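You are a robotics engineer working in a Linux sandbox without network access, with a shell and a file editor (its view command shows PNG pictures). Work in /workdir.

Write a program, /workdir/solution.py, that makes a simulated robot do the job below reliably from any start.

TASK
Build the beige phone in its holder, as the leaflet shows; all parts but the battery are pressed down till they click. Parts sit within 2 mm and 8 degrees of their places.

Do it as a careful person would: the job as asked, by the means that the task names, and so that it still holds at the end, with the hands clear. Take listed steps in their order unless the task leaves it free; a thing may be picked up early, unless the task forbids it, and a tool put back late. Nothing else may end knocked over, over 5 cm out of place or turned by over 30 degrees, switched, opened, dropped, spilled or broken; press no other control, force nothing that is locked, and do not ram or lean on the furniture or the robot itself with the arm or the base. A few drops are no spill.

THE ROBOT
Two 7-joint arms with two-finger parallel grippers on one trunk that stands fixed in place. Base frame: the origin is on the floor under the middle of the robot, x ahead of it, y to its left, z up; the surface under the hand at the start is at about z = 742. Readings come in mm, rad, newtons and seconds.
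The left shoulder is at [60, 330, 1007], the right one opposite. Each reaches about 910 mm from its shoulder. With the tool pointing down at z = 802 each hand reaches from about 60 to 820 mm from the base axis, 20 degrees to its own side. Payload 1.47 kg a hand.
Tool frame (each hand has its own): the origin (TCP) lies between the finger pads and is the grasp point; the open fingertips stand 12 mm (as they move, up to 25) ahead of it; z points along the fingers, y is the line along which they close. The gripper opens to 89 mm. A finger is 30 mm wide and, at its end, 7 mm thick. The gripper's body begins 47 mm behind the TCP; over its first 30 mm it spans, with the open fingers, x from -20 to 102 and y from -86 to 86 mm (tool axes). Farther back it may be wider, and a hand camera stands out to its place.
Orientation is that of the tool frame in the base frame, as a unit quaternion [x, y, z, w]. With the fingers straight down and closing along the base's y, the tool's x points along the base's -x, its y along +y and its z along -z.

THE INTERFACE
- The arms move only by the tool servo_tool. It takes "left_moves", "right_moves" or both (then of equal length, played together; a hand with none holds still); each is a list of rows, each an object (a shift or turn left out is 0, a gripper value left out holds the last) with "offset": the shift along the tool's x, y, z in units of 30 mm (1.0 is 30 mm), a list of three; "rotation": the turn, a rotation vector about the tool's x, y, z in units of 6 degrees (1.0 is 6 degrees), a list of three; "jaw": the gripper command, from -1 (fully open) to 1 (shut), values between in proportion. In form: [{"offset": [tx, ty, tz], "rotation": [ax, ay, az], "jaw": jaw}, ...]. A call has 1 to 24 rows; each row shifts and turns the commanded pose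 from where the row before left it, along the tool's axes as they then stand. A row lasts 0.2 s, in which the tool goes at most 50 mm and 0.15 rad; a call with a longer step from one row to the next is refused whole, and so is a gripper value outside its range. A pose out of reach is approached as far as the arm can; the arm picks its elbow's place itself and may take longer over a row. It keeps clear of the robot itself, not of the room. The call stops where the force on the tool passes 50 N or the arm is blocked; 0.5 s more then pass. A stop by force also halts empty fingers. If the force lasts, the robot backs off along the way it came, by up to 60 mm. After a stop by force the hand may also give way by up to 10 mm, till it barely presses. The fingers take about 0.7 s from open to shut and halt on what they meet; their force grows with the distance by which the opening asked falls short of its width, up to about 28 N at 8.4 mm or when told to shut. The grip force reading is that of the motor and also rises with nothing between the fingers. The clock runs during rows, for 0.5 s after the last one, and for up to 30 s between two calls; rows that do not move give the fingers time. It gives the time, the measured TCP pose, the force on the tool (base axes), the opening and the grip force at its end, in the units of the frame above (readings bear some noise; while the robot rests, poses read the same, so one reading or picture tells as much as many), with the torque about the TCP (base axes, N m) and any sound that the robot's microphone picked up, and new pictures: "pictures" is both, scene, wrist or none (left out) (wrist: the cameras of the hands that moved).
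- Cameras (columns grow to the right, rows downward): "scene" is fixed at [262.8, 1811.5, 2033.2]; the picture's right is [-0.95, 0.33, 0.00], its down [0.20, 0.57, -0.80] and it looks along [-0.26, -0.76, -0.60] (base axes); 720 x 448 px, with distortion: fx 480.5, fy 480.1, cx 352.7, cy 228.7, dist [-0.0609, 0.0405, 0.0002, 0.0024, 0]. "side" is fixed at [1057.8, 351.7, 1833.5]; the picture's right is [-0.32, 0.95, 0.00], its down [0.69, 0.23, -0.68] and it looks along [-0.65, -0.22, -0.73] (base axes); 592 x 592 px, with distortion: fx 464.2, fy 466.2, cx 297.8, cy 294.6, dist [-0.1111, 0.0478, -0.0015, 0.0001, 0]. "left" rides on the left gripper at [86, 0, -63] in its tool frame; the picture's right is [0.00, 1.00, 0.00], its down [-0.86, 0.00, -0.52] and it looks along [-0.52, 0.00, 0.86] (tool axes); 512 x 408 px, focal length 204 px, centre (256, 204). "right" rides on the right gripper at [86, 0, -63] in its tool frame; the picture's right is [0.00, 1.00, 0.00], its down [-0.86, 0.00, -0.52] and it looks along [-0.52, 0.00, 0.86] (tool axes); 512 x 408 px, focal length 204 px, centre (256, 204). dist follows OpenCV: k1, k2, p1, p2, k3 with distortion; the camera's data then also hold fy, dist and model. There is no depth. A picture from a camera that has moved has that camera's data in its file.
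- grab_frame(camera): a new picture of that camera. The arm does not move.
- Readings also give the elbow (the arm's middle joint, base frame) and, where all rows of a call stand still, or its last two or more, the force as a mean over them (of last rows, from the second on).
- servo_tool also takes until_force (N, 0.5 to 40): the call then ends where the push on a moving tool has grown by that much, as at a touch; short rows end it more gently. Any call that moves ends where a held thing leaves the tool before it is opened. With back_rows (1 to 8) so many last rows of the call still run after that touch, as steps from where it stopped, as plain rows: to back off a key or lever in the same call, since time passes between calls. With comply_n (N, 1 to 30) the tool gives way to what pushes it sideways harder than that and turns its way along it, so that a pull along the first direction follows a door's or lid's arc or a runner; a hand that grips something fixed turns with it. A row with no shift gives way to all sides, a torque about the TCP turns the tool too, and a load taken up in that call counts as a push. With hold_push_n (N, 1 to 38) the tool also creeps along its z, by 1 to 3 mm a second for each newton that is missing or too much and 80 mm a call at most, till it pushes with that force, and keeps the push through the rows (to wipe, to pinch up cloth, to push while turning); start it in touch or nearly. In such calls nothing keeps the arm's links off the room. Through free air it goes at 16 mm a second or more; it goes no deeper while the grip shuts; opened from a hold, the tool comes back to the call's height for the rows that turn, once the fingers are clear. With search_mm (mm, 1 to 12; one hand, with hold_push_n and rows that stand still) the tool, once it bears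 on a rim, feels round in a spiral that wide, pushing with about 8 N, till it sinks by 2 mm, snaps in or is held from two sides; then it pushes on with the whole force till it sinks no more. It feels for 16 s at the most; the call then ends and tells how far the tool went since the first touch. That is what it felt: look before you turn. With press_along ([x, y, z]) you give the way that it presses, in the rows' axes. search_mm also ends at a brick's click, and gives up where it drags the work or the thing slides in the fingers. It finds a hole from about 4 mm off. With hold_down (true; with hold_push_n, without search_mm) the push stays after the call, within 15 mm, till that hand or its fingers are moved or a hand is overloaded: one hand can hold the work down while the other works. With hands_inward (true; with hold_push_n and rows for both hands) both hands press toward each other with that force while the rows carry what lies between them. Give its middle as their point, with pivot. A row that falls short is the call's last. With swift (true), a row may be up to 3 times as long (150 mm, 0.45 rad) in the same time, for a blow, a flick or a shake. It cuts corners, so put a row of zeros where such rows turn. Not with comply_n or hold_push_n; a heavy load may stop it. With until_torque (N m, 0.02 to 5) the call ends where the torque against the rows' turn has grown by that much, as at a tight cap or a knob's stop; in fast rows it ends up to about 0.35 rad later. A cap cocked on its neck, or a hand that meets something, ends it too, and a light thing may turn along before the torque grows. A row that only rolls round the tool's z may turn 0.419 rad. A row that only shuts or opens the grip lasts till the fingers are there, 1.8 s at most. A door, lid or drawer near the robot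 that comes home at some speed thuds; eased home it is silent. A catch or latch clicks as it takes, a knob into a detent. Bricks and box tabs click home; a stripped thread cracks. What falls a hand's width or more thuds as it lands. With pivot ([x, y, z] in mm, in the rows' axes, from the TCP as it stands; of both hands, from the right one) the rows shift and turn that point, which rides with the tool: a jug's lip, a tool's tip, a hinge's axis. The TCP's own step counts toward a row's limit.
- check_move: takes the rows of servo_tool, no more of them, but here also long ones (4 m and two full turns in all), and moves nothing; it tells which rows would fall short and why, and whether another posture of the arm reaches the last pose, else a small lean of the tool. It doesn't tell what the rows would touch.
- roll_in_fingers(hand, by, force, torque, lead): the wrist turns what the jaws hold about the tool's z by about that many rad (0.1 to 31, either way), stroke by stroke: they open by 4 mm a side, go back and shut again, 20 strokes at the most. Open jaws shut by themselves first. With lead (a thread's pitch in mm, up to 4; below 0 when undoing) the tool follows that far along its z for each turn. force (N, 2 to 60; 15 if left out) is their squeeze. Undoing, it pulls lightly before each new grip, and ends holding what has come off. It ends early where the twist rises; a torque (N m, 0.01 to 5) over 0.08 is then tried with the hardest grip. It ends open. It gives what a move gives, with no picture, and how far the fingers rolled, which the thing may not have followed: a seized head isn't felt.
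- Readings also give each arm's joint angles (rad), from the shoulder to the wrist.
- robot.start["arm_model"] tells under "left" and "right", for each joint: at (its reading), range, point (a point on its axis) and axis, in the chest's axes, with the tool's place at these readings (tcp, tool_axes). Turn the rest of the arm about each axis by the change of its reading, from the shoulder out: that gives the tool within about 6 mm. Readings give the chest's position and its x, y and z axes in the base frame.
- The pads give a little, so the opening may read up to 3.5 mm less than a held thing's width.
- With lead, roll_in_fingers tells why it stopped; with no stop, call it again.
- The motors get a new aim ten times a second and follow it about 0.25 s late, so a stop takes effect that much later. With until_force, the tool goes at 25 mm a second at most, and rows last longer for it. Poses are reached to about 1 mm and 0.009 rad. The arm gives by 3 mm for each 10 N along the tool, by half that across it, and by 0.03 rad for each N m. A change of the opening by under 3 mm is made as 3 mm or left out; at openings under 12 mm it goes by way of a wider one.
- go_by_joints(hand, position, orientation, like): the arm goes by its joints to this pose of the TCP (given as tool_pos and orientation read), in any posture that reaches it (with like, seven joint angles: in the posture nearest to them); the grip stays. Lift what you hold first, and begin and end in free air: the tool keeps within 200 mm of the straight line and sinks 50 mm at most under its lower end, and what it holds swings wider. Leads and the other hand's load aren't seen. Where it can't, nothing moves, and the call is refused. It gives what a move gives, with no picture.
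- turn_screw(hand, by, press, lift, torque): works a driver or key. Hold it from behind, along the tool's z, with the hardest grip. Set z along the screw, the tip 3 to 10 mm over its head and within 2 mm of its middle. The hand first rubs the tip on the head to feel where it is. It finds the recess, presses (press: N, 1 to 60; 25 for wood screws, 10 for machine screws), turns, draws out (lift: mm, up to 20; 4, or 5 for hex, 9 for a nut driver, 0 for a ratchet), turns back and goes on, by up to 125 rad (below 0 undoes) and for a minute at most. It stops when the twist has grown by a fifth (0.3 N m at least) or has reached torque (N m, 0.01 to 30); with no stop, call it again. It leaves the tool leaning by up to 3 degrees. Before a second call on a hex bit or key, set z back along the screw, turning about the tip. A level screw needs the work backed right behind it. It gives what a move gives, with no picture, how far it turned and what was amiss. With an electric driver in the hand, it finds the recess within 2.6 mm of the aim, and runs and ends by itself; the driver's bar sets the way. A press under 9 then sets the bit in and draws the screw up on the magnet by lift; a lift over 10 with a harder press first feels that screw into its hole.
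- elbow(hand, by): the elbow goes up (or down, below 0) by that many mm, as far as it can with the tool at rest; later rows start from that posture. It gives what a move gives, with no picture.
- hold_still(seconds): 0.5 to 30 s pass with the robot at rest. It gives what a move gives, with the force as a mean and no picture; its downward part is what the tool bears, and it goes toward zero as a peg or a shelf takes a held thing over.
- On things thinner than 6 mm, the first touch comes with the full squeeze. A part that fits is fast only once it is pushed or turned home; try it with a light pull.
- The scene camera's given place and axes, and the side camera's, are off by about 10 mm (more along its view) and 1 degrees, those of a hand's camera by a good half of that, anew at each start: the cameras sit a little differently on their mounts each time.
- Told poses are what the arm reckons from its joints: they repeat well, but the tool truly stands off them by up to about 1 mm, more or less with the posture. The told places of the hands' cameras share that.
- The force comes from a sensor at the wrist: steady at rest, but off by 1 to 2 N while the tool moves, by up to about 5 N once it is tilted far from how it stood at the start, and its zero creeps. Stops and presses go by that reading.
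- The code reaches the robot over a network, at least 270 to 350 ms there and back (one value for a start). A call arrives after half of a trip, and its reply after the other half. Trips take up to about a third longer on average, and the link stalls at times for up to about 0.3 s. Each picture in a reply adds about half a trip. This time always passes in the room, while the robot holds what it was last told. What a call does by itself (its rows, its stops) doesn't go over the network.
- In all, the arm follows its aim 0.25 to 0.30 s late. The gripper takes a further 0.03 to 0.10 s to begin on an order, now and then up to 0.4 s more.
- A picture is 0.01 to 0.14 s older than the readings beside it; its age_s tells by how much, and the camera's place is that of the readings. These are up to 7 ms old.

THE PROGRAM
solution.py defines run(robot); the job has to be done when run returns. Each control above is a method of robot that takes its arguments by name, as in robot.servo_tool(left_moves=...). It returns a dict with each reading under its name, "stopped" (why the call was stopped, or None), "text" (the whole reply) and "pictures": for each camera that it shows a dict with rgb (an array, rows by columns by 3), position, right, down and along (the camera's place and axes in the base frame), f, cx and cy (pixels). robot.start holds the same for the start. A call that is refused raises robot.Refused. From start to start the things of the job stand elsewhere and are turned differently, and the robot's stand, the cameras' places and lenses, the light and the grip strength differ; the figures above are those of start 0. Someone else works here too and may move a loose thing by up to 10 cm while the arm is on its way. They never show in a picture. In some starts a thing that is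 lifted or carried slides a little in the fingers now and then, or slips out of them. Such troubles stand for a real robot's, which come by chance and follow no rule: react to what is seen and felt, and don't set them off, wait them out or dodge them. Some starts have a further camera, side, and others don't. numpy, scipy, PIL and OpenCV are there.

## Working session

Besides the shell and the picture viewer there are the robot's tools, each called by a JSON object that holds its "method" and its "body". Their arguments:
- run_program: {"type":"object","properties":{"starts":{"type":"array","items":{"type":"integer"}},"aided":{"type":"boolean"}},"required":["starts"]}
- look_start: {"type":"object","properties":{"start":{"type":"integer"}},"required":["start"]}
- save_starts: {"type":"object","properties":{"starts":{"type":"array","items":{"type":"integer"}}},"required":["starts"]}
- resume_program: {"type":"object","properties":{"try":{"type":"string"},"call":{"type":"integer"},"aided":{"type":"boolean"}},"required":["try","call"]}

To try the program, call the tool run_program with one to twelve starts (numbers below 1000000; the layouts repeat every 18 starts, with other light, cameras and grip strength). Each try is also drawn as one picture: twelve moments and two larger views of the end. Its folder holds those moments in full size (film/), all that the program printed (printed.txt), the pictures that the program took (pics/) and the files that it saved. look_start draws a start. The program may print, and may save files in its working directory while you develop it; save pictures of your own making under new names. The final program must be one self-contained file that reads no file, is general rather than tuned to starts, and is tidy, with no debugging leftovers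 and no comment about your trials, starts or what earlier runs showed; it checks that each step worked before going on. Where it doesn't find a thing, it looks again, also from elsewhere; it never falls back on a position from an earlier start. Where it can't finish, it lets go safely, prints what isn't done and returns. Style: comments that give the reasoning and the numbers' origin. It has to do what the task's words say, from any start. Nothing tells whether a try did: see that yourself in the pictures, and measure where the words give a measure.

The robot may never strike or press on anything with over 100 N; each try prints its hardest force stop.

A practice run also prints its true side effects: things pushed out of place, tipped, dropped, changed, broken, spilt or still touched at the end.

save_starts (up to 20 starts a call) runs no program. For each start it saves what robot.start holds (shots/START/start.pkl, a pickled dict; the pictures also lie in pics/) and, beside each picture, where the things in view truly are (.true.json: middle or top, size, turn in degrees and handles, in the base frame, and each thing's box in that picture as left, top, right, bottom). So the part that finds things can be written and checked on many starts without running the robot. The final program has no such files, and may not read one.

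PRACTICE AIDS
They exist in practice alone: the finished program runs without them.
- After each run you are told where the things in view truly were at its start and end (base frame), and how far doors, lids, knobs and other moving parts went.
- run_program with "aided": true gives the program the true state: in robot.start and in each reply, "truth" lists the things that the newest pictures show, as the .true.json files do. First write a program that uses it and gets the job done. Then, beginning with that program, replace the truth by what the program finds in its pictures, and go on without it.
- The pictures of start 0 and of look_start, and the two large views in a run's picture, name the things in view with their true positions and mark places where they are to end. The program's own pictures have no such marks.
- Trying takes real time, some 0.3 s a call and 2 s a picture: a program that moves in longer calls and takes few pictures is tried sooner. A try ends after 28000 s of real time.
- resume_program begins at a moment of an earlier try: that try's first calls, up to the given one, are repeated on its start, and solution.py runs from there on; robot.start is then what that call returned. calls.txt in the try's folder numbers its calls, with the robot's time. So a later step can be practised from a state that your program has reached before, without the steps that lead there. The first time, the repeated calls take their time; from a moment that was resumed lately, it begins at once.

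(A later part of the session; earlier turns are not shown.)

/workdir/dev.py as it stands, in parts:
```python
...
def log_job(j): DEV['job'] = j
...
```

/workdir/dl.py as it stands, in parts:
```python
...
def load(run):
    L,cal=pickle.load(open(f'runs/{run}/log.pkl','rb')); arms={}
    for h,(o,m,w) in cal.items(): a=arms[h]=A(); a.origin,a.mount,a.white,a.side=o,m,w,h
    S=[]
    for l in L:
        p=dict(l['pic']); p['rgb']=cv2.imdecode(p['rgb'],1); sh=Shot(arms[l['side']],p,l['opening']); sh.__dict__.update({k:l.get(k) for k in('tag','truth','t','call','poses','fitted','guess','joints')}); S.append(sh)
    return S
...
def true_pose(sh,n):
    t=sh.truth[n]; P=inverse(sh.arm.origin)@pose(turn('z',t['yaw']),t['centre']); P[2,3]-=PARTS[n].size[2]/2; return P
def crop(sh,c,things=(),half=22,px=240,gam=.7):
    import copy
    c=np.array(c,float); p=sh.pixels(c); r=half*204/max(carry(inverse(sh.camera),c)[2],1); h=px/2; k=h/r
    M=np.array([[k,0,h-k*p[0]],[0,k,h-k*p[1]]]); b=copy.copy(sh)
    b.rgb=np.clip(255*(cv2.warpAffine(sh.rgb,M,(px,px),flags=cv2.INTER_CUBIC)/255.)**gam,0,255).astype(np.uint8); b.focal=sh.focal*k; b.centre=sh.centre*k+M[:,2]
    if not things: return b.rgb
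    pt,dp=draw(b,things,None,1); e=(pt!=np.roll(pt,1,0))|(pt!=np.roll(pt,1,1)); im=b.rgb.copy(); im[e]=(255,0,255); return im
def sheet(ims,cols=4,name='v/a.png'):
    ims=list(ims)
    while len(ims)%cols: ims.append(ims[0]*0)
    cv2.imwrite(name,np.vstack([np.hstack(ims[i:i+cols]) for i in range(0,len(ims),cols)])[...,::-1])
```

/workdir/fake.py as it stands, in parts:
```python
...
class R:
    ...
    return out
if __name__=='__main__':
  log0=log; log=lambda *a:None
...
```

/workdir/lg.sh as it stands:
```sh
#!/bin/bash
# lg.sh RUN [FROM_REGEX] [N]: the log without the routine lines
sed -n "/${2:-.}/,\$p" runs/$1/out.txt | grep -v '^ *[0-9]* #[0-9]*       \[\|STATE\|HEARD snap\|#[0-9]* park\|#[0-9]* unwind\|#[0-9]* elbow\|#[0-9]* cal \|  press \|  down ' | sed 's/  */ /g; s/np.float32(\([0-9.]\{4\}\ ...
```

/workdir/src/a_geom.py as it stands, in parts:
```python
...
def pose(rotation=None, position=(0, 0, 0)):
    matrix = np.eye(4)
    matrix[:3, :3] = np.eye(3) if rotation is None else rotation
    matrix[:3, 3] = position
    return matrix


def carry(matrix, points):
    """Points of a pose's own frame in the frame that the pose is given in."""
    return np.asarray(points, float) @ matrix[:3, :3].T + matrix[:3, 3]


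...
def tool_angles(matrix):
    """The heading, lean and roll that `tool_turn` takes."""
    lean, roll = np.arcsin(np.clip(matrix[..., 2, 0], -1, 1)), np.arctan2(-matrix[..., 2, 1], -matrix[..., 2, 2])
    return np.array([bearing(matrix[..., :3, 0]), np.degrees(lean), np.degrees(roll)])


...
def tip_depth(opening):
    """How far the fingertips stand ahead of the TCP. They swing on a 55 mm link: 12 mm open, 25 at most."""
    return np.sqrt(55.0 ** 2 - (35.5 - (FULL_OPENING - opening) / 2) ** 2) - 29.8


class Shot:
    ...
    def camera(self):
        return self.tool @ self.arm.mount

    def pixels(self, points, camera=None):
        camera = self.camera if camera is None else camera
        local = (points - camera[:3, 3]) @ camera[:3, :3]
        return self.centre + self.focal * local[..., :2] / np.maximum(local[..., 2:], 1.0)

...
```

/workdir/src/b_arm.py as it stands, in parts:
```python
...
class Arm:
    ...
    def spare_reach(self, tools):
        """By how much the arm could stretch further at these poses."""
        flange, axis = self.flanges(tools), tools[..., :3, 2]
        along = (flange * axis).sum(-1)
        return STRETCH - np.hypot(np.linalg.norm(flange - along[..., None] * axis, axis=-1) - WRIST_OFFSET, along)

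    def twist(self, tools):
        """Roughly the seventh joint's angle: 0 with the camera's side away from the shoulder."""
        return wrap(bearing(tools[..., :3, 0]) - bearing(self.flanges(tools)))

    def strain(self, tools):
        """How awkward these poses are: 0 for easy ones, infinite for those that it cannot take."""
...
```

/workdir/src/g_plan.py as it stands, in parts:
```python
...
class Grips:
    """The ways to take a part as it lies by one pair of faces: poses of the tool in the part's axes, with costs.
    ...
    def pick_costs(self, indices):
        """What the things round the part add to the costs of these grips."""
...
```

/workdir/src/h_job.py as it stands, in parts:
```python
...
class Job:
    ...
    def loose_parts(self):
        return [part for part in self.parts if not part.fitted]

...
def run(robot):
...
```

{"method": "run_program", "body": {"starts": [18,20,24,25,27,28,29,30], "aided": true}}

```text
start 18: the program ran to its end; ended at 1470 s after 755 calls; force stops 0; side effects: none; picture: runs/022_start18/film.png
truly, at the start (base frame, mm): new battery middle [667.0, -7.0, 752.0], turned -135.0 degrees; new main board middle [420.0, -141.0, 744.0], turned -147.0 degrees; port board middle [379.0, -113.0, 744.0], turned -146.0 degrees; earpiece middle [425.0, 46.0, 745.0], turned -134.0 degrees; front camera middle [428.0, 4.0, 745.0], turned 138.0 degrees; main camera middle [497.0, -86.0, 746.0], turned 157.0 degrees; wide camera middle [374.0, 46.0, 745.0], turned 168.0 degrees; headphone socket middle [357.0, -11.0, 752.0], turned -135.0 degrees; speaker box middle [390.0, 128.0, 745.0], turned -124.0 degrees; flex cable middle [530.0, 88.0, 745.0], turned -138.0 degrees; upper cover middle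 [545.0, 277.0, 745.0], turned -28.0 degrees; lower cover middle [298.0, -83.0, 747.0], turned -74.0 degrees; back shell middle [674.0, 104.0, 751.0], turned 45.0 degrees; camera window middle [432.0, 108.0, 749.0], turned -135.0 degrees; leaflet middle [760.0, -214.0, 873.0], turned -122.0 degrees; charger board middle [689.0, 315.0, 757.0], turned -135.0 degrees
truly, at the end (base frame, mm): new battery middle [519.0, -10.0, 768.0], turned -135.0 degrees; new main board middle [552.0, -56.0, 768.0], turned -135.0 degrees; port board middle [480.0, 26.0, 768.0], turned -135.0 degrees; speaker box middle [466.0, 9.0, 768.0], turned -136.0 degrees; flex cable middle [516.0, -12.0, 770.0], turned -134.0 degrees; upper cover middle [557.0, -61.0, 770.0], turned -135.0 degrees; lower cover middle [482.0, 27.0, 770.0], turned -135.0 degrees; back shell middle [527.0, -18.0, 775.0], turned -135.0 degrees; camera window middle [581.0, -40.0, 776.0], turned -135.0 degrees; charger board middle [689.0, 315.0, 757.0], turned -135.0 degrees
left: [] 1470

start 20: the program ran to its end; ended at 1362 s after 702 calls; force stops 0; side effects: none; picture: runs/022_start20/film.png
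truly, at the start (base frame, mm): new battery middle [772.0, -35.0, 752.0], turned -136.0 degrees; new main board middle [460.0, -151.0, 751.0], turned -156.0 degrees; port board middle [645.0, -195.0, 744.0], turned -143.0 degrees; earpiece middle [576.0, -186.0, 745.0], turned -163.0 degrees; main camera middle [372.0, -78.0, 746.0], turned 55.0 degrees; wide camera middle [448.0, -214.0, 745.0], turned -15.0 degrees; headphone socket middle [463.0, -46.0, 752.0], turned -135.0 degrees; speaker box middle [486.0, 74.0, 745.0], turned -135.0 degrees; flex cable middle [663.0, 36.0, 745.0], turned -138.0 degrees; upper cover middle [675.0, 255.0, 745.0], turned -71.0 degrees; lower cover middle [854.0, 54.0, 743.0], turned 58.0 degrees; back shell middle [772.0, 105.0, 751.0], turned -47.0 degrees; camera window middle [561.0, 83.0, 748.0], turned -169.0 degrees
truly, at the end (base frame, mm): new battery middle [625.0, -45.0, 768.0], turned -135.0 degrees; new main board middle [658.0, -92.0, 768.0], turned -135.0 degrees; flex cable middle [622.0, -48.0, 770.0], turned 45.0 degrees; upper cover middle [675.0, 255.0, 745.0], turned -71.0 degrees; lower cover middle [847.0, 64.0, 743.0], turned 46.0 degrees; back shell middle [772.0, 105.0, 751.0], turned -47.0 degrees; camera window middle [561.0, 83.0, 748.0], turned -169.0 degrees
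left: ['lower cover', 'upper cover', 'back shell', 'camera window'] 1362

start 24: the program ran to its end; ended at 1636 s after 801 calls; force stops 0; side effects: none; picture: runs/022_start24/film.png
truly, at the start (base frame, mm): new battery middle [695.0, 37.0, 752.0], turned -135.0 degrees; new main board middle [514.0, -197.0, 744.0], turned -140.0 degrees; port board middle [449.0, -89.0, 744.0], turned -163.0 degrees; earpiece middle [412.0, -45.0, 745.0], turned -151.0 degrees; main camera middle [695.0, -94.0, 744.0], turned -135.0 degrees; wide camera middle [400.0, 66.0, 745.0], turned -25.0 degrees; headphone socket middle [392.0, 25.0, 752.0], turned -135.0 degrees; vibration motor middle [539.0, 207.0, 752.0], turned 13.0 degrees; speaker box middle [450.0, 102.0, 749.0], turned -127.0 degrees; flex cable middle [628.0, 133.0, 745.0], turned -139.0 degrees; upper cover middle [638.0, 304.0, 745.0], turned 168.0 degrees; lower cover middle [527.0, 195.0, 747.0], turned -135.0 degrees; back shell middle [730.0, 136.0, 751.0], turned 53.0 degrees; camera window middle [471.0, 146.0, 751.0], turned -140.0 degrees; leaflet middle [754.0, -206.0, 873.0], turned -140.0 degrees
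truly, at the end (base frame, mm): new battery middle [554.0, 26.0, 768.0], turned -135.0 degrees; new main board middle [588.0, -21.0, 768.0], turned -135.0 degrees; port board middle [516.0, 61.0, 768.0], turned -135.0 degrees; main camera middle [624.0, -11.0, 769.0], turned -45.0 degrees; speaker box middle [502.0, 45.0, 768.0], turned -135.0 degrees; flex cable middle [551.0, 23.0, 770.0], turned -135.0 degrees; upper cover middle [592.0, -26.0, 770.0], turned -134.0 degrees; lower cover middle [518.0, 62.0, 770.0], turned -136.0 degrees; back shell middle [562.0, 18.0, 775.0], turned -135.0 degrees; camera window middle [616.0, -5.0, 776.0], turned -135.0 degrees
left: [] 1635

start 25: the program ran to its end; ended at 2601 s after 1177 calls; force stops 0; side effects: none; picture: runs/022_start25/film.png
truly, at the start (base frame, mm): new battery middle [767.0, 96.0, 752.0], turned -130.0 degrees; new main board middle [673.0, -87.0, 744.0], turned -113.0 degrees; port board middle [728.0, -39.0, 743.0], turned -115.0 degrees; earpiece middle [506.0, -5.0, 745.0], turned -132.0 degrees; main camera middle [519.0, 255.0, 746.0], turned -28.0 degrees; wide camera middle [743.0, 164.0, 745.0], turned -15.0 degrees; headphone socket middle [463.0, 96.0, 752.0], turned -135.0 degrees; speaker box middle [534.0, 181.0, 745.0], turned -137.0 degrees; flex cable middle [476.0, -95.0, 745.0], turned 49.0 degrees; upper cover middle [615.0, 356.0, 745.0], turned -48.0 degrees; lower cover middle [599.0, 256.0, 747.0], turned 55.0 degrees; back shell middle [870.0, 175.0, 751.0], turned 40.0 degrees; camera window middle [492.0, 166.0, 747.0], turned -148.0 degrees; leaflet middle [887.0, -97.0, 873.0], turned -135.0 degrees
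truly, at the end (base frame, mm): new battery middle [767.0, 96.0, 752.0], turned -130.0 degrees; new main board middle [658.0, 50.0, 768.0], turned -136.0 degrees; port board middle [587.0, 132.0, 768.0], turned -135.0 degrees; earpiece middle [671.0, 29.0, 768.0], turned -135.0 degrees; front camera middle [685.0, 43.0, 768.0], turned 46.0 degrees; main camera middle [695.0, 60.0, 769.0], turned -45.0 degrees; wide camera middle [681.0, 74.0, 769.0], turned -135.0 degrees; headphone socket middle [599.0, 146.0, 769.0], turned -135.0 degrees; vibration motor middle [538.0, 54.0, 744.0], turned 93.0 degrees; speaker box middle [572.0, 116.0, 768.0], turned -135.0 degrees; flex cable middle [476.0, -95.0, 745.0], turned 49.0 degrees; upper cover middle [615.0, 356.0, 745.0], turned -48.0 degrees; lower cover middle [599.0, 256.0, 747.0], turned 55.0 degrees; back shell middle [870.0, 175.0, 751.0], turned 40.0 degrees; camera window middle [492.0, 166.0, 747.0], turned -148.0 degrees; contact frame middle [859.0, 357.0, 748.0], turned -135.0 degrees
left: ['headphone socket', 'vibration motor', 'battery', 'flex cable', 'lower cover', 'upper cover', 'back shell', 'camera window'] 2601

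start 27: the program ran to its end; ended at 1462 s after 744 calls; force stops 0; side effects: none; picture: runs/022_start27/film.png
truly, at the start (base frame, mm): new battery middle [731.0, 61.0, 752.0], turned -136.0 degrees; new main board middle [418.0, -76.0, 744.0], turned -126.0 degrees; port board middle [604.0, -113.0, 744.0], turned -113.0 degrees; earpiece middle [531.0, -21.0, 745.0], turned -126.0 degrees; main camera middle [502.0, 120.0, 746.0], turned 29.0 degrees; headphone socket middle [428.0, 60.0, 752.0], turned -135.0 degrees; speaker box middle [475.0, 32.0, 748.0], turned -134.0 degrees; flex cable middle [619.0, 142.0, 745.0], turned 38.0 degrees; upper cover middle [642.0, 255.0, 745.0], turned 90.0 degrees; lower cover middle [559.0, 245.0, 747.0], turned 144.0 degrees; back shell middle [781.0, 202.0, 751.0], turned -148.0 degrees; camera window middle [488.0, 204.0, 747.0], turned -133.0 degrees
truly, at the end (base frame, mm): new battery middle [590.0, 61.0, 768.0], turned -135.0 degrees; new main board middle [623.0, 14.0, 768.0], turned -135.0 degrees; port board middle [551.0, 97.0, 768.0], turned -135.0 degrees; flex cable middle [587.0, 58.0, 770.0], turned 44.0 degrees; upper cover middle [628.0, 10.0, 770.0], turned -135.0 degrees; lower cover middle [553.0, 98.0, 770.0], turned -136.0 degrees; back shell middle [597.0, 53.0, 775.0], turned -135.0 degrees; camera window middle [652.0, 30.0, 776.0], turned -135.0 degrees
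left: [] 1462

start 28: the program ran to its end; ended at 1509 s after 768 calls; force stops 0; side effects: none; picture: runs/022_start28/film.png
truly, at the start (base frame, mm): new battery middle [670.0, 115.0, 752.0], turned -90.0 degrees; new main board middle [617.0, -221.0, 744.0], turned -83.0 degrees; port board middle [623.0, -131.0, 744.0], turned -84.0 degrees; earpiece middle [705.0, -73.0, 745.0], turned -62.0 degrees; front camera middle [532.0, -143.0, 745.0], turned 65.0 degrees; main camera middle [407.0, -222.0, 746.0], turned -71.0 degrees; wide camera middle [395.0, -96.0, 745.0], turned 103.0 degrees; headphone socket middle [460.0, -105.0, 752.0], turned -90.0 degrees; speaker box middle [555.0, -67.0, 745.0], turned -75.0 degrees; flex cable middle [574.0, 109.0, 748.0], turned 34.0 degrees; upper cover middle [423.0, -161.0, 745.0], turned -30.0 degrees; lower cover middle [478.0, 136.0, 743.0], turned 171.0 degrees; back shell middle [617.0, 235.0, 751.0], turned 72.0 degrees; camera window middle [435.0, -11.0, 749.0], turned -118.0 degrees; charger board middle [465.0, 360.0, 757.0], turned -90.0 degrees; contact frame middle [555.0, 360.0, 748.0], turned -90.0 degrees
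truly, at the end (base frame, mm): new battery middle [574.0, 10.0, 768.0], turned -90.0 degrees; new main board middle [631.0, 0.0, 768.0], turned -90.0 degrees; upper cover middle [637.0, 1.0, 770.0], turned -90.0 degrees; back shell middle [585.0, 10.0, 775.0], turned -90.0 degrees; camera window middle [639.0, 33.0, 776.0], turned -90.0 degrees; charger board middle [465.0, 360.0, 757.0], turned -90.0 degrees; contact frame middle [555.0, 360.0, 748.0], turned -90.0 degrees; lithium cell middle [560.0, 595.0, 774.0], turned 110.0 degrees; cell carrier middle [600.0, 490.0, 754.0], turned -90.0 degrees; case sleeve middle [655.0, 350.0, 785.0], turned -90.0 degrees; lithium cell middle [560.0, 645.0, 774.0], turned 70.0 degrees; lithium cell middle [620.0, 595.0, 774.0], turned -10.0 degrees; lithium cell middle [560.0, 695.0, 774.0], turned 30.0 degrees; lithium cell middle [620.0, 645.0, 774.0], turned -50.0 degrees
left: [] 1509

start 29: the program ran to its end; ended at 1324 s after 688 calls; force stops 0; side effects: none; picture: runs/022_start29/film.png
truly, at the start (base frame, mm): new battery middle [737.0, -4.0, 752.0], turned -141.0 degrees; new main board middle [593.0, -190.0, 744.0], turned -128.0 degrees; port board middle [583.0, -129.0, 744.0], turned -150.0 degrees; earpiece middle [551.0, -99.0, 745.0], turned -149.0 degrees; front camera middle [426.0, -177.0, 745.0], turned 61.0 degrees; main camera middle [384.0, -82.0, 746.0], turned -115.0 degrees; wide camera middle [555.0, -228.0, 745.0], turned -44.0 degrees; headphone socket middle [428.0, -11.0, 752.0], turned -135.0 degrees; vibration motor middle [561.0, 127.0, 744.0], turned 81.0 degrees; speaker box middle [460.0, 13.0, 745.0], turned -118.0 degrees; flex cable middle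 [643.0, 71.0, 748.0], turned -158.0 degrees; upper cover middle [691.0, 243.0, 745.0], turned 30.0 degrees; lower cover middle [619.0, 199.0, 743.0], turned 139.0 degrees; back shell middle [792.0, 73.0, 751.0], turned -128.0 degrees; camera window middle [468.0, 68.0, 751.0], turned -126.0 degrees; charger board middle [760.0, 315.0, 757.0], turned -135.0 degrees
truly, at the end (base frame, mm): new battery middle [589.0, -9.0, 768.0], turned -135.0 degrees; new main board middle [623.0, -56.0, 768.0], turned -135.0 degrees; upper cover middle [628.0, -61.0, 770.0], turned -136.0 degrees; lower cover middle [553.0, 27.0, 770.0], turned -136.0 degrees; back shell middle [598.0, -18.0, 775.0], turned -135.0 degrees; camera window middle [652.0, -40.0, 776.0], turned -134.0 degrees
left: [] 1324

start 30: the program ran to its end; ended at 1439 s after 719 calls; force stops 0; side effects: none; picture: runs/022_start30/film.png
truly, at the start (base frame, mm): new battery middle [666.0, 119.0, 752.0], turned -96.0 degrees; new main board middle [599.0, -204.0, 749.0], turned -97.0 degrees; port board middle [636.0, -70.0, 744.0], turned -80.0 degrees; earpiece middle [586.0, -135.0, 745.0], turned -83.0 degrees; main camera middle [417.0, 107.0, 749.0], turned 75.0 degrees; wide camera middle [489.0, -71.0, 745.0], turned -68.0 degrees; headphone socket middle [460.0, -105.0, 752.0], turned -90.0 degrees; vibration motor middle [393.0, -76.0, 744.0], turned -155.0 degrees; speaker box middle [418.0, -3.0, 745.0], turned -102.0 degrees; flex cable middle [522.0, 119.0, 747.0], turned -118.0 degrees; upper cover middle [401.0, 269.0, 745.0], turned -121.0 degrees; lower cover middle [419.0, 140.0, 747.0], turned -68.0 degrees; back shell middle [601.0, 215.0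, 751.0], turned -90.0 degrees; camera window middle [429.0, 41.0, 751.0], turned -102.0 degrees; charger board middle [465.0, 360.0, 757.0], turned -90.0 degrees; contact frame middle [555.0, 360.0, 748.0], turned -90.0 degrees
truly, at the end (base frame, mm): new battery middle [573.0, 10.0, 768.0], turned -90.0 degrees; new main board middle [631.0, 0.0, 768.0], turned -90.0 degrees; flex cable middle [574.0, 6.0, 770.0], turned -86.0 degrees; back shell middle [585.0, 10.0, 775.0], turned -90.0 degrees; camera window middle [640.0, 32.0, 776.0], turned -89.0 degrees; charger board middle [465.0, 360.0, 757.0], turned -90.0 degrees; contact frame middle [555.0, 360.0, 748.0], turned -90.0 degrees; lithium cell middle [560.0, 595.0, 774.0], turned 110.0 degrees; cell carrier middle [600.0, 490.0, 754.0], turned -90.0 degrees; case sleeve middle [655.0, 350.0, 785.0], turned -90.0 degrees; lithium cell middle [560.0, 645.0, 774.0], turned 70.0 degrees; lithium cell middle [620.0, 595.0, 774.0], turned -10.0 degrees; lithium cell middle [560.0, 695.0, 774.0], turned 30.0 degrees; lithium cell middle [620.0, 645.0, 774.0], turned -50.0 degrees; lithium cell middle [620.0, 695.0, 774.0], turned -90.0 degrees
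left: [] 1439
```

```bash
cd /workdir; cat > seg.sh <<'E'
#!/bin/bash
# seg.sh RUN FROM [N]: the log from a line to the next FITTED
W=${W:-170} ./lg.sh $1 "$2" 900 | sed -n "2,/FITTED/p" | sed 's/ exp [0-9.]* other [0-9.]*//; s/ tw [-0-9]* [-0-9]*//; s/^ *[0-9]* #[0-9]* //' | head -${3:-60}; echo
E
cat > ov.sh <<'E'
#!/bin/bash
# ov.sh RUNNUMBER: what was not routine
for d in runs/$1_*; do echo "== $d $(tail -1 $d/out.txt)"; grep "TROUBLE\|MISS\|STOP\|refused\|stray\|sought\|missed\|HEARD [^s]\|Error\|Stopped" $d/out.txt | sed 's/  */ /g; s/ err .*//' | cut -c1-130 | head -${2:-10}; echo -n "moves: "; grep MOVE $d/out.txt | awk '{print $4$5}' | uniq -c | awk '$1>1' | tr -s ' \n' ' '; echo -n "; presses: "; grep "  press" $d/out.txt | awk '{print $4$5}' | uniq -c | awk '$1>1' | tr -s ' \n' ' '; echo; done
E
chmod +x seg.sh ov.sh; ./ov.sh 022; ./seg.sh 022_start20 "FITTED flex" 50
```

```text
== runs/022_start18   1470 #755 END cpu 98.84
moves:  2 backshell ; presses:  3 backshell 
== runs/022_start20   1362 #702 END cpu 95.23
 434 #202 stray [-0.3 1.5 0. ]
 1170 #593 TROUBLE the fingers did not close on the lower cover as they should
 1194 #607 TROUBLE the fingers did not close on the lower cover as they should
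 1218 #621 TROUBLE the fingers did not close on the lower cover as they should
 1240 #633 TROUBLE the fingers did not close on the lower cover as they should
 1266 #649 TROUBLE the fingers did not close on the lower cover as they should
 1294 #665 TROUBLE the fingers did not close on the lower cover as they should
 1315 #677 TROUBLE the fingers did not close on the lower cover as they should
 1336 #689 TROUBLE the fingers did not close on the lower cover as they should
 1357 #701 TROUBLE the fingers did not close on the lower cover as they should
moves:  2 mainboard 2 frontcamera 2 flexcable 9 lowercover ; presses: 
== runs/022_start24   1635 #801 END cpu 121.59
 190 #87 missed vibration motor [-37.6 18.8 12.1] -91 t90 score 0.6
 808 #385 sought speaker box [ 82.9 -93. 6.7] 105 t90 score 3.5
 1084 #530 missed vibration motor [-41.7 -69.6 11.9] 134 t90 score 0.6
 1084 #530 sought vibration motor [-117.4 -149.3 7.9] 26 t0 score 1.3
moves:  3 maincamera 2 speakerbox ; presses: 
== runs/022_start25   2601 #1177 END cpu 343.25
 425 #191 sought front camera [-37.3 43.2 14.5] -70 t118 score 1.5
 448 #198 sought front camera [-37.6 -27.1 12.3] -88 t90 score 0.9
 458 #203 sought front camera [-35.4 -71.2 12.2] 2 t90 score 0.9
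 555 #258 sought front camera [-37.4 15.9 12.2] -92 t90 score 0.8
 594 #264 sought front camera [-37.3 -56. 11.9] -88 t90 score 0.8
 605 #269 sought front camera [-18.9 87.4 11.7] -123 t90 score 0.7
 680 #299 sought front camera [-155.1 -207.6 4.4] 7 t146 score 1.6
 704 #306 sought front camera [-47.7 -44.7 13.3] 96 t80 score 2.2
 713 #311 sought front camera [-43. -67.5 13.8] 0 t180 score 0.6
 742 #324 TROUBLE the fingers did not close on the front camera as they should
moves:  6 frontcamera ; presses: 
== runs/022_start27   1462 #744 END cpu 99.61
 1338 #677 TROUBLE the back shell slipped out of the fingers
moves:  3 widecamera 2 speakerbox ; presses: 
== runs/022_start28   1509 #768 END cpu 100.85
 912 #456 stray [ 1.5 0.1 -0. ]
 915 #458 stray [ 1.5 -0.2 -0. ]
 1069 #537 stray [-0. 1.7 0. ]
 1073 #540 stray [-0.8 -1.1 0. ]
moves:  2 widecamera 2 flexcable 2 camerawindow ; presses: 
== runs/022_start29   1324 #688 END cpu 90.56
 837 #426 stray [-1.3 0.2 -0. ]
 841 #430 stray [ 1.6 -0.1 0. ]
moves: ; presses: 
== runs/022_start30   1439 #719 END cpu 96.71
moves:  2 mainboard 2 maincamera 2 lowercover ; presses: 
direct inf detour 17.87
others [inf, inf, inf, inf, 4.7, inf]
SHORT left [2.1 1.5 1.6] 0.25 [22.8 61.7 -5. 63.3 2.8 25. 4.3]
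close lower cover [-233.3 82.3 -2.5] -167 t12 score 6.6 err [-0.4 -0.2 -0.1] yaw 0 tt 10
direct inf detour 17.95
others [inf, inf, inf, inf, 5.3, inf]
MOVE lower cover left cost 14.34 w 52 pick [128. 42. 0.] put [-140. 30. -0.] tip [-0. -18.8 8.9] goal [-185. -95. 0.] 0
grip lower cover miss [-0.1 0.3 -0.1] width 46.9 / 52
TROUBLE the fingers did not close on the lower cover as they should
close lower cover [-235.1 79.2 -2.4] -173 t11 score 6.1 err [0.5 -0.5 0.] yaw 0 tt 10
direct inf detour 24.83
others [inf, inf, inf, inf, 7.7, inf]
MOVE lower cover left cost 16.73 w 52 pick [122. 41. 0.] put [-140. 30. -0.] tip [-0. -18.8 8.9] goal [-185. -95. 0.] 0
grip lower cover miss [0.4 1. -0.2] width 47.3 / 52
TROUBLE the fingers did not close on the lower cover as they should
close lower cover [-234.4 76.5 -2.4] -179 t11 score 6.3 err [0.5 -1. -0.] yaw 1 tt 10
direct inf detour inf
others [inf, inf, inf, inf, 6.1, inf]
MOVE lower cover left cost 15.06 w 52 pick [116. 35. -0.] put [-140. 24. -0.] tip [-0. -13.3 8.7] goal [-200. -95. 0.] 0
grip lower cover miss [-0.3 -0.4 0.] width 47.3 / 52
TROUBLE the fingers did not close on the lower cover as they should
close lower cover [-235.4 75.2 -2.3] -174 t11 score 6.1 err [0.3 -0.2 0.1] yaw 0 tt 10
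direct inf detour 29.56
others [inf, inf, inf, inf, 8.6, inf]
MOVE lower cover left cost 17.56 w 52 pick [121. 35. 0.] put [-140. 24. -0.] tip [-0. -13.3 8.7] goal [-200. -95. 0.] 0
grip lower cover miss [0.3 -0.5 0.] width 47.6 / 52
TROUBLE the fingers did not close on the lower cover as they should
close lower cover [-235.7 75.2 -2.6] -175 t12 score 6.1 err [-0.1 -0.2 -0.2] yaw 0 tt 10
direct inf detour 33.56
others [inf, inf, inf, inf, 10.7, inf]
MOVE lower cover left cost 19.68 w 52 pick [120. 36. -0.] put [-140. 24. -0.] tip [-0. -15.1 8.4] goal [-200. -95. 0.] 0
grip lower cover miss [0.8 0.1 -0.5] width 47.6 / 52
TROUBLE the fingers did not close on the lower cover as they should
close lower cover [-235.8 75.2 -2.4] -175 t12 score 6.1 err [-0.1 -0.2 0.] yaw 0 tt 10
direct inf detour 36.47
others [inf, inf, inf, inf, 13.5, inf]
MOVE lower cover left cost 22.54 w 52 pick [120. 36. 0.] put [-140. 24. -0.] tip [-0. -13.3 8.7] goal [-200. -95. 0.] 0
grip lower cover miss [0.2 0.3 0.] width 47.6 / 52
TROUBLE the fingers did not close on the lower cover as they should
close lower cover [-236.4 74.3 -2.4] -172 t12 score 6.0 err [-0. -0.4 0.1] yaw -0 tt 10
direct inf detour 38.14
others [inf, inf, inf, inf, 15.7, inf]
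MOVE lower cover left cost 24.72 w 52 pick [123. 36. 1.] put [-140. 24. -0.] tip [-0. -15.1 8.4] goal [-200. -95. 0.] 0
grip lower cover miss [-0.5 0.3 -0.1] width 47.3 / 52
TROUBLE the fingers did not close on the lower cover as they should
close lower cover [-236. 73. -2.2] -173 t12 score 6.1 err [0.4 -0.3 0.2] yaw 0 tt 10
direct inf detour 41.46
others [inf, inf, inf, inf, 17.6, inf]
MOVE lower cover left cost 26.62 w 52 pick [122. 36. 1.] put [-140. 24. -0.] tip [-0. -16.9 8.1] goal [-200. -95. 0.] 0
grip lower cover miss [-0. -0. 0.4] width 46.9 / 52
```

```bash
cd /workdir; sed -n '/FITTED speaker/,$p' runs/022_start25/out.txt | grep -v "STATE\|elbow\|unwind\|park" | sed 's/  */ /g; s/ exp [0-9.]* other [0-9.]*//' | cut -c1-150 | head -70
```

```text
 2543 #1146 FITTED speaker box err [-0.8 1. 0.3] yaw -0 true tilt 0
 2558 #1153 close headphone socket [ 115.1 -124.5 6.7] 0 t0 score 5.8 err [-0.2 0.9 -0.5] yaw -0 true tilt 0 mark 
 2558 #1153 MOVE headphone socket left cost 0.26 w 14 pick [180. 0. -0.] put [180. 0. -0.] tw 74 63 tip [-10.5 0. 0.5] goal [-17. -65. 25.] 0
 2572 #1159 grip headphone socket miss [-0.3 0.4 0.1] width 14.1 / 14
 2582 #1165 touch -0.6 off [ 0.1 -0.2 -0.6]
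 2583 #1166 down headphone socket err [-0.7 -0.6 -0.8] yaw -0 true tilt 1
 2594 #1173 close headphone socket [-16.9 -65. 24.7] 0 t0 score 6.0 err [-0.6 -0.3 0.5] yaw -0 true tilt 0 mark 
 2594 #1173 press headphone socket left cost 0.0 [-165. 0. -0.] [ 0. -0. 24.5]
Traceback (most recent call last):
 File "solution.py", line 2017, in run
 try: resumed(robot) if robot.start['time_s'] > 5 else _run(robot)
 ~~~~^^^^^^^
 File "solution.py", line 1949, in run
 job.do()
 ~~~~~~^^
 File "solution.py", line 1937, in do
 self.fit(part)
 ~~~~~~~~^^^^^^
 File "solution.py", line 1910, in fit
 if part.press is None or self.press_home(part):
 ~~~~~~~~~~~~~~~^^^^^^
 File "solution.py", line 1881, in press_home
 return self.press_with(arm, tool)
 ~~~~~~~~~~~~~~~^^^^^^^^^^^
 File "solution.py", line 1886, in press_with
 idle, clicks = arm.feel(), arm.clicks
 ~~~~~~~~^^
 File "solution.py", line 234, in feel
 reply = self.servo([row, {}, {}, {}])
 File "solution.py", line 221, in servo
 return self.note(self.robot.servo_tool(**{self.side + '_moves': rows}, **options))
 ~~~~~~~~~^^^^^^^^^^^^^^^^^^^^^^^^^^^^^^^^^^^^^^^^^^^^^^^^^^^^^^^^^^^^^^^^^^
 File "solution.py", line 217, in note
 log_reply(self, reply) #D
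 ~~~~~~~~~^^^^^^^^^^^^^
 File "solution.py", line 1974, in log_reply
 if DEV['t'] > DEV.get('t0', 0) + BUDGET: raise OverBudget()
 ^^^^^^^^^^^^^^^^^^
<run_path>.OverBudget
 2601 #1177 END cpu 343.25
```

```bash
cd /workdir; export OMP_NUM_THREADS=1 OPENBLAS_NUM_THREADS=1; grep "front camera" runs/022_start25/out.txt | grep -v STATE | sed 's/  */ /g; s/ tw [-0-9]* [-0-9]*//; s/true tilt/tt/; s/front camera//; s/\[ /[/g' | cut -c1-140 | awk 'NR<=22 || NR>85'; cat > t44.py <<'E'
from dl import *
S=load('022_start20')
ims=[]
for sh in S:
    if sh.tag=='lower cover' and (sh.t<1165 or sh.t>1330):
        T=true_pose(sh,'lower cover'); c=T[:3,3]+(0,0,3)
        ims.append(crop(sh,c,half=70,px=320))
sheet(ims[:3],3)
E
python3 t44.py
```

```text
 186 #89 survey  [-37.5 15.5 12.2] -88 t90 score 1.0 err [-79.8 -23.9 1.5] yaw -11 tt 0 (old) 
 392 #176 close  [-40.4 14.6 12.2] -89 t90 score 0.4 err [-82.7 -24.5 1.5] yaw -12 tt 0 exp 0.4 other 0.4 mark 
 425 #191 sought  [-37.3 43.2 14.5] -70 t118 score 1.5 err [-79.2 3.5 2.5] yaw 7 tt 0 
 448 #198 close  [-43.4 65.5 11.8] 80 t90 score 0.5 err [-80.1 25.7 1.1] yaw -23 tt 0 exp 0.1 other 0.5 mark 
 448 #198 sought  [-37.6 -27.1 12.3] -88 t90 score 0.9 err [-79.8 -66.6 1.6] yaw -11 tt 0 
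 458 #203 close  [-38.8 -31.7 11.8] -81 t90 score 0.2 err [-81. -71.5 1.1] yaw -4 tt 0 exp 0.2 other 0.2 mark 
 458 #203 sought  [-35.4 -71.2 12.2] 2 t90 score 0.9 err [-74.8 -113.3 1.5] yaw -11 tt 0 
 468 #207 close  [-34.4 -83.9 12.3] -179 t90 score 0.5 err [-74. -120.4 1.6] yaw -12 tt 0 exp 0.3 other 0.5 mark 
 555 #258 survey  [-37.4 16.9 12.2] -89 t90 score 0.8 err [-79.7 -22.4 1.5] yaw -12 tt 0 (old) 
 555 #258 sought  [-37.4 15.9 12.2] -92 t90 score 0.8 err [-79.7 -23.3 1.5] yaw -15 tt 0 (old) 
 594 #264 close  [-40.3 16.7 12.3] -95 t90 score 0.3 err [-82.6 -22.3 1.6] yaw -18 tt 0 (old) exp 0.3 other 0.4 mark 
 594 #264 sought  [-37.3 -56. 11.9] -88 t90 score 0.8 err [-79.6 -95.4 1.2] yaw -11 tt 0 (old) 
 605 #269 close  [-40.3 -54.8 12.3] -95 t90 score 0.4 err [-82.6 -93.9 1.6] yaw -18 tt 0 (old) exp 0.4 other 0.4 mark 
 605 #269 sought  [-18.9 87.4 11.7] -123 t90 score 0.7 err [-60.8 49.5 1. ] yaw 44 tt 0 (old) 
 621 #275 close  [6. 91.5 12.6] 178 t83 score 1.2 err [-33.5 55. 2.2] yaw -15 tt 0 (old) exp 0.2 other 1.2 mark 
 680 #299 sought  [-155.1 -207.6 4.4] 7 t146 score 1.6 err [-193.1 -246.8 -8.6] yaw -6 tt 0 
 704 #306 close  [-160.8 -206.8 4.2] -2 t180 score 0.0 err [-200.3 -246.1 -9.3] yaw -15 tt 0 exp 0.0 other 0.0 mark [0.08, 0.0]
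 704 #306 sought  [-47.7 -44.7 13.3] 96 t80 score 2.2 err [-84.5 -84. 3.1] yaw -7 tt 0 
 713 #311 close  [-46.2 -44.5 12.4] 90 t99 score 0.7 err [-83. -83.8 1.3] yaw -14 tt 0 exp 0.7 other 0.5 mark 
 713 #311 sought  [-43. -67.5 13.8] 0 t180 score 0.6 err [-82.5 -106.8 0.3] yaw -13 tt 0 
 725 #317 close  [-41.2 -64.4 15.2] 0 t160 score 1.0 err [-81.2 -104.5 1.9] yaw -13 tt 0 exp 1.0 other 0.7 mark [0.08, 0.01]
 725 #317 MOVE  left cost 4.47 w 8 pick [-177. -0. 16.] put [60. 66. -0.] tip [-11.6 0. 5.2] goal [-156.6 -112.8 4.8] 102
 1571 #685 sought  [-35. -78.4 11.7] 178 t90 score 1.3 err [-74.4 -115. 1. ] yaw -15 tt 0 
 1583 #690 close  [-41. -75.3 11.7] -91 t90 score 0.6 err [-83.2 -114.5 1. ] yaw -14 tt 0 exp 0.0 other 0.6 mark 
 1583 #690 sought  [-32. 39.9 15.5] 88 t0 score 0.4 err [-71.5 0.6 7.6] yaw -15 tt 0 
 1591 #694 close  [-46.1 59.8 12. ] 100 t90 score 1.0 err [-82.9 21. 1.3] yaw -3 tt 0 exp 0.0 other 1.0 mark 
 1591 #694 sought  [-36.8 -57.9 11.9] -89 t90 score 0.8 err [-79. -97.3 1.2] yaw -12 tt 0 
 1602 #700 close  [-41.7 -73.4 11.7] -92 t90 score 0.8 err [-83.9 -112.6 1. ] yaw -15 tt 0 exp 0.1 other 0.8 mark 
 1685 #750 survey  [-36.1 -63.2 11.7] -45 t90 score 0.8 err [-77.5 -104.5 1. ] yaw 32 tt 0 (old) 
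 1685 #750 sought  [-42. -70.8 11.7] 133 t90 score 0.9 err [-79.4 -108.2 1. ] yaw 30 tt 0 (old) 
 1730 #757 close  [-41.3 -53.4 11.8] -90 t90 score 0.7 err [-83.6 -92.7 1.1] yaw -13 tt 0 (old) exp -0.0 other 0.7 mark 
 1788 #780 sought  [-155.4 -207.7 4.4] -164 t142 score 1.6 err [-193.2 -247.2 -8.5] yaw 3 tt 0 
 1808 #786 close  [-157.9 -205.7 4.2] 179 t180 score 0.0 err [-197.3 -245. -9.3] yaw -14 tt 0 exp 0.0 other 0.0 mark [0.08, 0.01]
 1808 #786 sought  [-47.4 -48.6 13. ] 95 t80 score 2.3 err [-84.1 -87.9 2.8] yaw -8 tt 0 
 1820 #790 close  [-45.9 -47. 13. ] 90 t99 score 0.8 err [-82.7 -86.3 1.9] yaw -13 tt 0 exp 0.8 other 0.5 mark 
 1820 #790 MOVE  left cost 9.83 w 8 pick [-180. 6. -1.] put [20. -3. -0.] tip [-0. -4. -8.1] goal [-76.9 -93.9 4.8] 90
 1836 #797 grip  miss [0.3 -0.2 0.5] width 3.1 / 8
 1838 #799 TROUBLE the fingers did not close on the  as they should
 1850 #804 close  [-45.7 -48.4 13.2] 89 t101 score 1.0 err [-82.5 -87.7 2. ] yaw -14 tt 0 exp 1.0 other 0.4 mark 
 1872 #817 sought  [-37.5 -15.6 14.4] -83 t117 score 1.5 err [-79.4 -54.8 2.4] yaw -6 tt 0 
 1884 #821 close  [-47.1 -3.5 11.7] 89 t90 score 0.8 err [-83.8 -42.8 1. ] yaw -14 tt 0 exp 0.6 other 0.8 mark 
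 1884 #821 sought  [20.4 81.9 28.2] 1 t102 score 1.0 err [-19.1 39.8 16.9] yaw -13 tt 0 
 1896 #826 close  [21.2 82.3 25.9] 1 t86 score 0.8 err [-18.2 40.2 15.4] yaw -12 tt 0 exp 0.8 other 0.2 mark 
 1896 #826 sought  [-36.8 -60.1 11.8] -85 t90 score 0.9 err [-79. -99.7 1.1] yaw -8 tt 0 
 1908 #831 close  [-41.2 -37.3 11.9] -90 t90 score 0.8 err [-83.4 -76.6 1.2] yaw -13 tt 0 exp 0.0 other 0.8 mark 
 1908 #831 sought  [43.7 -68.1 12.2] -91 t90 score 0.3 err [1.5 -107.4 1.5] yaw -14 tt 0 
 1918 #835 close  [22.9 -88.2 13.5] 2 t180 score 0.3 err [-16.6 -127.5 0. ] yaw -11 tt 0 exp 0.2 other 0.4 mark [0.06, 0.08]
 2000 #884 survey  [-36.8 15.7 11.7] -87 t90 score 0.9 err [-79. -23.8 1. ] yaw -10 tt 0 (old) 
 2000 #884 sought  [-36.9 15.7 11.9] -87 t90 score 0.9 err [-79.1 -23.8 1.2] yaw -10 tt 0 (old) 
 2039 #891 close  [-40.8 15.6 11.7] -96 t90 score 0.3 err [-83. -23.4 1. ] yaw -19 tt 0 (old) exp 0.3 other 0.3 mark 
 2039 #891 sought  [-156.3 -206.9 4.4] 67 t180 score 0.3 err [-195.8 -246.3 -9.1] yaw -37 tt 0 (old) 
 2053 #897 close  [-159.4 -206.6 4.3] 66 t180 score 0.0 err [-198.8 -245.9 -9.2] yaw -37 tt 0 (old) exp 0.0 other 0.0 mark [0.08, 0.01]
 2053 #897 sought  [41.9 56.7 12.1] 76 t90 score 0.4 err [5.1 16.7 1.4] yaw -27 tt 0 (old) 
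 2063 #901 close  [13.1 59.7 31.5] 109 t132 score 0.8 err [-26. 22.4 19. ] yaw 5 tt 0 (old) exp 0.0 other 0.8 mark 
 2120 #923 sought  [-154.6 -208.5 4.2] -166 t139 score 1.6 err [-192.3 -247.8 -8.6] yaw 1 tt 0 
 2141 #929 close  [-158.4 -207.6 4.2] -177 t180 score 0.0 err [-197.9 -246.9 -9.3] yaw -10 tt 0 exp 0.0 other 0.0 mark [0.08, 0.0]
 2141 #929 sought  [42.9 -51. 14.2] 89 t168 score 1.3 err [2.9 -90. 0.8] yaw -14 tt 0 
 2153 #935 close  [39.3 -19.7 12.6] 93 t78 score 1.6 err [2.6 -59. 2.5] yaw -10 tt 0 exp 0.1 other 1.6 mark 
 2163 #940 close  [40.1 -18.3 12.2] 88 t90 score 0.3 err [3.4 -57.7 1.5] yaw -15 tt 0 exp 0.3 other 0.5 mark 
 2163 #940 sought  [-47.5 -37.5 13. ] 96 t80 score 2.2 err [-84.2 -76.8 2.8] yaw -7 tt 0 
 2175 #945 close  [-43.8 -36.2 12.3] 90 t90 score 0.2 err [-80.5 -75.5 1.6] yaw -13 tt 0 exp 0.2 other 0.4 mark 
 2175 #945 sought  [40.9 40.6 12.5] 90 t101 score 1.8 err [4.1 1.3 1.3] yaw -13 tt 0 
 2186 #950 close  [38.6 40. 7.7] 13 t0 score 1.9 err [-0.9 0.7 -0.2] yaw -1 tt 0 exp 1.0 other 1.9 mark [0.33, 0.08]
 2186 #950 MOVE  left cost 13.2 w 8 pick [13. 0. -0.] put [90. 0. -0.] tip [16.5 -0. 0.2] goal [-5.5 69.5 25. ] 0
 2202 #957 grip  miss [0.3 0.3 0.1] width 8.0 / 8
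 2212 #963 down  err [-0.6 -0.6 0.6] yaw 1 tt 0
 2227 #971 close  [-5.8 69.3 24.7] 92 t0 score 4.4 err [-0.7 -0.4 0.8] yaw -0 tt 0 exp 4.4 other 4.3 mark [0.34, 0.08]
 2227 #971 press  left cost 0.01 [-165. 0. -0.] [0. 0. 24.5]
 2256 #989 FITTED  err [-1.1 0.5 0.6] yaw -1 tt 0
```

View /workdir/v/a.png

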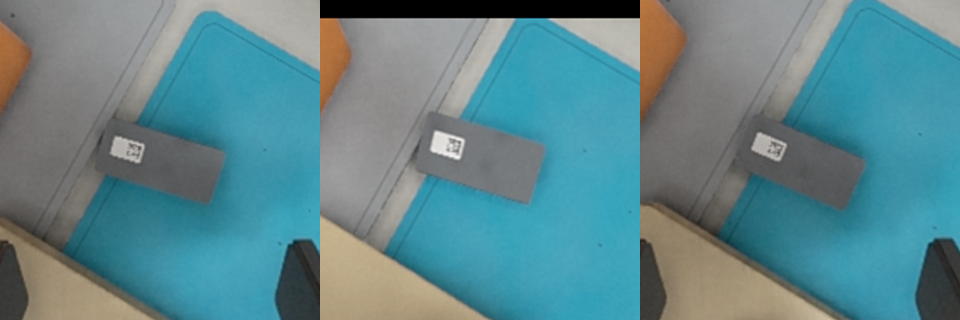

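```bash
cd /workdir; export OMP_NUM_THREADS=1 OPENBLAS_NUM_THREADS=1; cat >> fake.py <<'E'
def at_state(run,name,k=0):
    """The job as it was at the k-th step for this part."""
    st=[s for s in pickle.load(open(f'runs/{run}/states.pkl','rb')) if [n for n,v in s['parts'].items() if not v[1]][0]==name][k]
    R.start=pickle.load(open(f'shots/{int(run.split("start")[1])%18}/start.pkl','rb')); job=Job(R); log_job(job)
    for a in job.arms: a.origin,a.mount,a.white=st['arms'][a.side]
    for p in job.parts: p.pose,p.fitted,p.trust,p.detours=st['parts'][p.name]
    return job,[p for p in job.parts if p.name==name][0]
E
python3 - <<'E'
s=open('/workdir/fake.py').read()
i=s.index("if __name__"); j=s.index("def at_state")
open('/workdir/fake.py','w').write(s[:i]+s[j:]+s[i:j])
E
cat > t45.py <<'E'
from fake import *
job,p=at_state('022_start20','lower cover')
arm=job.arms[0]; print(p.pose[:3,3],arm.shoulder,[ (q.name,q.pose[:3,3]) for q in job.loose_parts()])
room=job.room(p); g=Grips(p,p.grips[0],room)
T=g.pose@g.tools; st=arm.strain(T); pk=g.pick_costs(np.arange(len(T))); an=tool_angles(T)
for lean in np.unique(an[1].round()):
    m=(an[1].round()==lean)&(np.abs(an[0]-103)<20)
    if m.any() and lean>20:
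        c=g.costs+st+pk; i=np.flatnonzero(m)[c[m].argmin()]
        print(lean,m.sum(),'grip',g.costs[i].round(1),'strain',st[i].round(1),'pick',pk[i].round(1),'spare',arm.spare_reach(T[i]).round(),'tw',arm.twist(T[i]).round(),'min',g.costs[m].min().round(1),st[m].min().round(1),pk[m].min().round(1),carry(g.tools[i],(0,0,tip_depth(52))))
E
python3 t45.py
```

```text
[-233.1   82.2   -2.2] [ 133.4 -674.9  264.8] [('lower cover', array([-233.1,   82.2,   -2.2])), ('upper cover', array([-248.1, -187.8,   -0.3])), ('back shell', array([-209.7,  -12.8,   -0.3])), ('camera window', array([ -44.9, -146.4,    4.4]))]
24.0 35 grip 9.6 strain inf pick inf spare -49.0 tw -14.0 min 1.9 inf inf [ -0.  -21.3   6.4]
30.0 35 grip 10.1 strain inf pick inf spare -29.0 tw -14.0 min 2.5 inf inf [ -0.  -21.4   7.7]
36.0 34 grip 11.2 strain inf pick inf spare -12.0 tw -15.0 min 2.8 0.5 inf [ -0.  -21.4   9. ]
42.0 28 grip 11.0 strain 0.4 pick inf spare 4.0 tw -16.0 min 3.2 0.1 inf [ -0.  -19.4  10.9]
48.0 32 grip 11.1 strain 0.5 pick inf spare 14.0 tw -16.0 min 3.2 0.5 inf [ -0.  -19.3  12.1]
54.0 37 grip 7.5 strain 4.1 pick 2.0 spare 29.0 tw -17.0 min 3.3 2.8 0.0 [-0.  -9.6 12.8]
60.0 33 grip 5.0 strain 8.8 pick 0.7 spare 30.0 tw -17.0 min 3.5 7.4 0.6 [ -0.  -11.6  13.2]
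66.0 39 grip 10.9 strain 13.9 pick inf spare 26.0 tw -18.0 min 3.2 13.4 inf [ -0.  -17.1  15.4]
```

```bash
cd /workdir; export OMP_NUM_THREADS=1 OPENBLAS_NUM_THREADS=1; cat > t46.py <<'E'
from dl import *
S=load('022_start25')
ims=[]; c=np.array([38.6,40,10.])
for sh in S:
    if sh.tag in('survey','front camera') and (sh.t<190 or 621<sh.t<681 or 2176<sh.t<2187):
        p=sh.pixels(c)
        if np.linalg.norm(sh.camera[:3,3]-c)<175 and 0<p[0]<512 and 0<p[1]<330 and sh.camera[0,3]>0:
            ims.append(crop(sh,c,half=35,px=300)); print(sh.t,sh.camera[:3,3],tool_angles(sh.tool))
sheet(ims[:12],4)
E
python3 t46.py
```

```text
174.8 [ 68.9  30.2 130.4] [90.4 10.  -0.2]
177.7 [ 70.6 114.5 129.5] [89.9 10.  -0.2]
679.5 [60.6 31.  84.2] [-90.2 -14.9  -0.3]
2180.2 [55.  98.2 82.6] [ 79.7 -23.7  -0.1]
2185.9 [ 0.8 56.7 67.6] [160.  -23.9   0.2]
```

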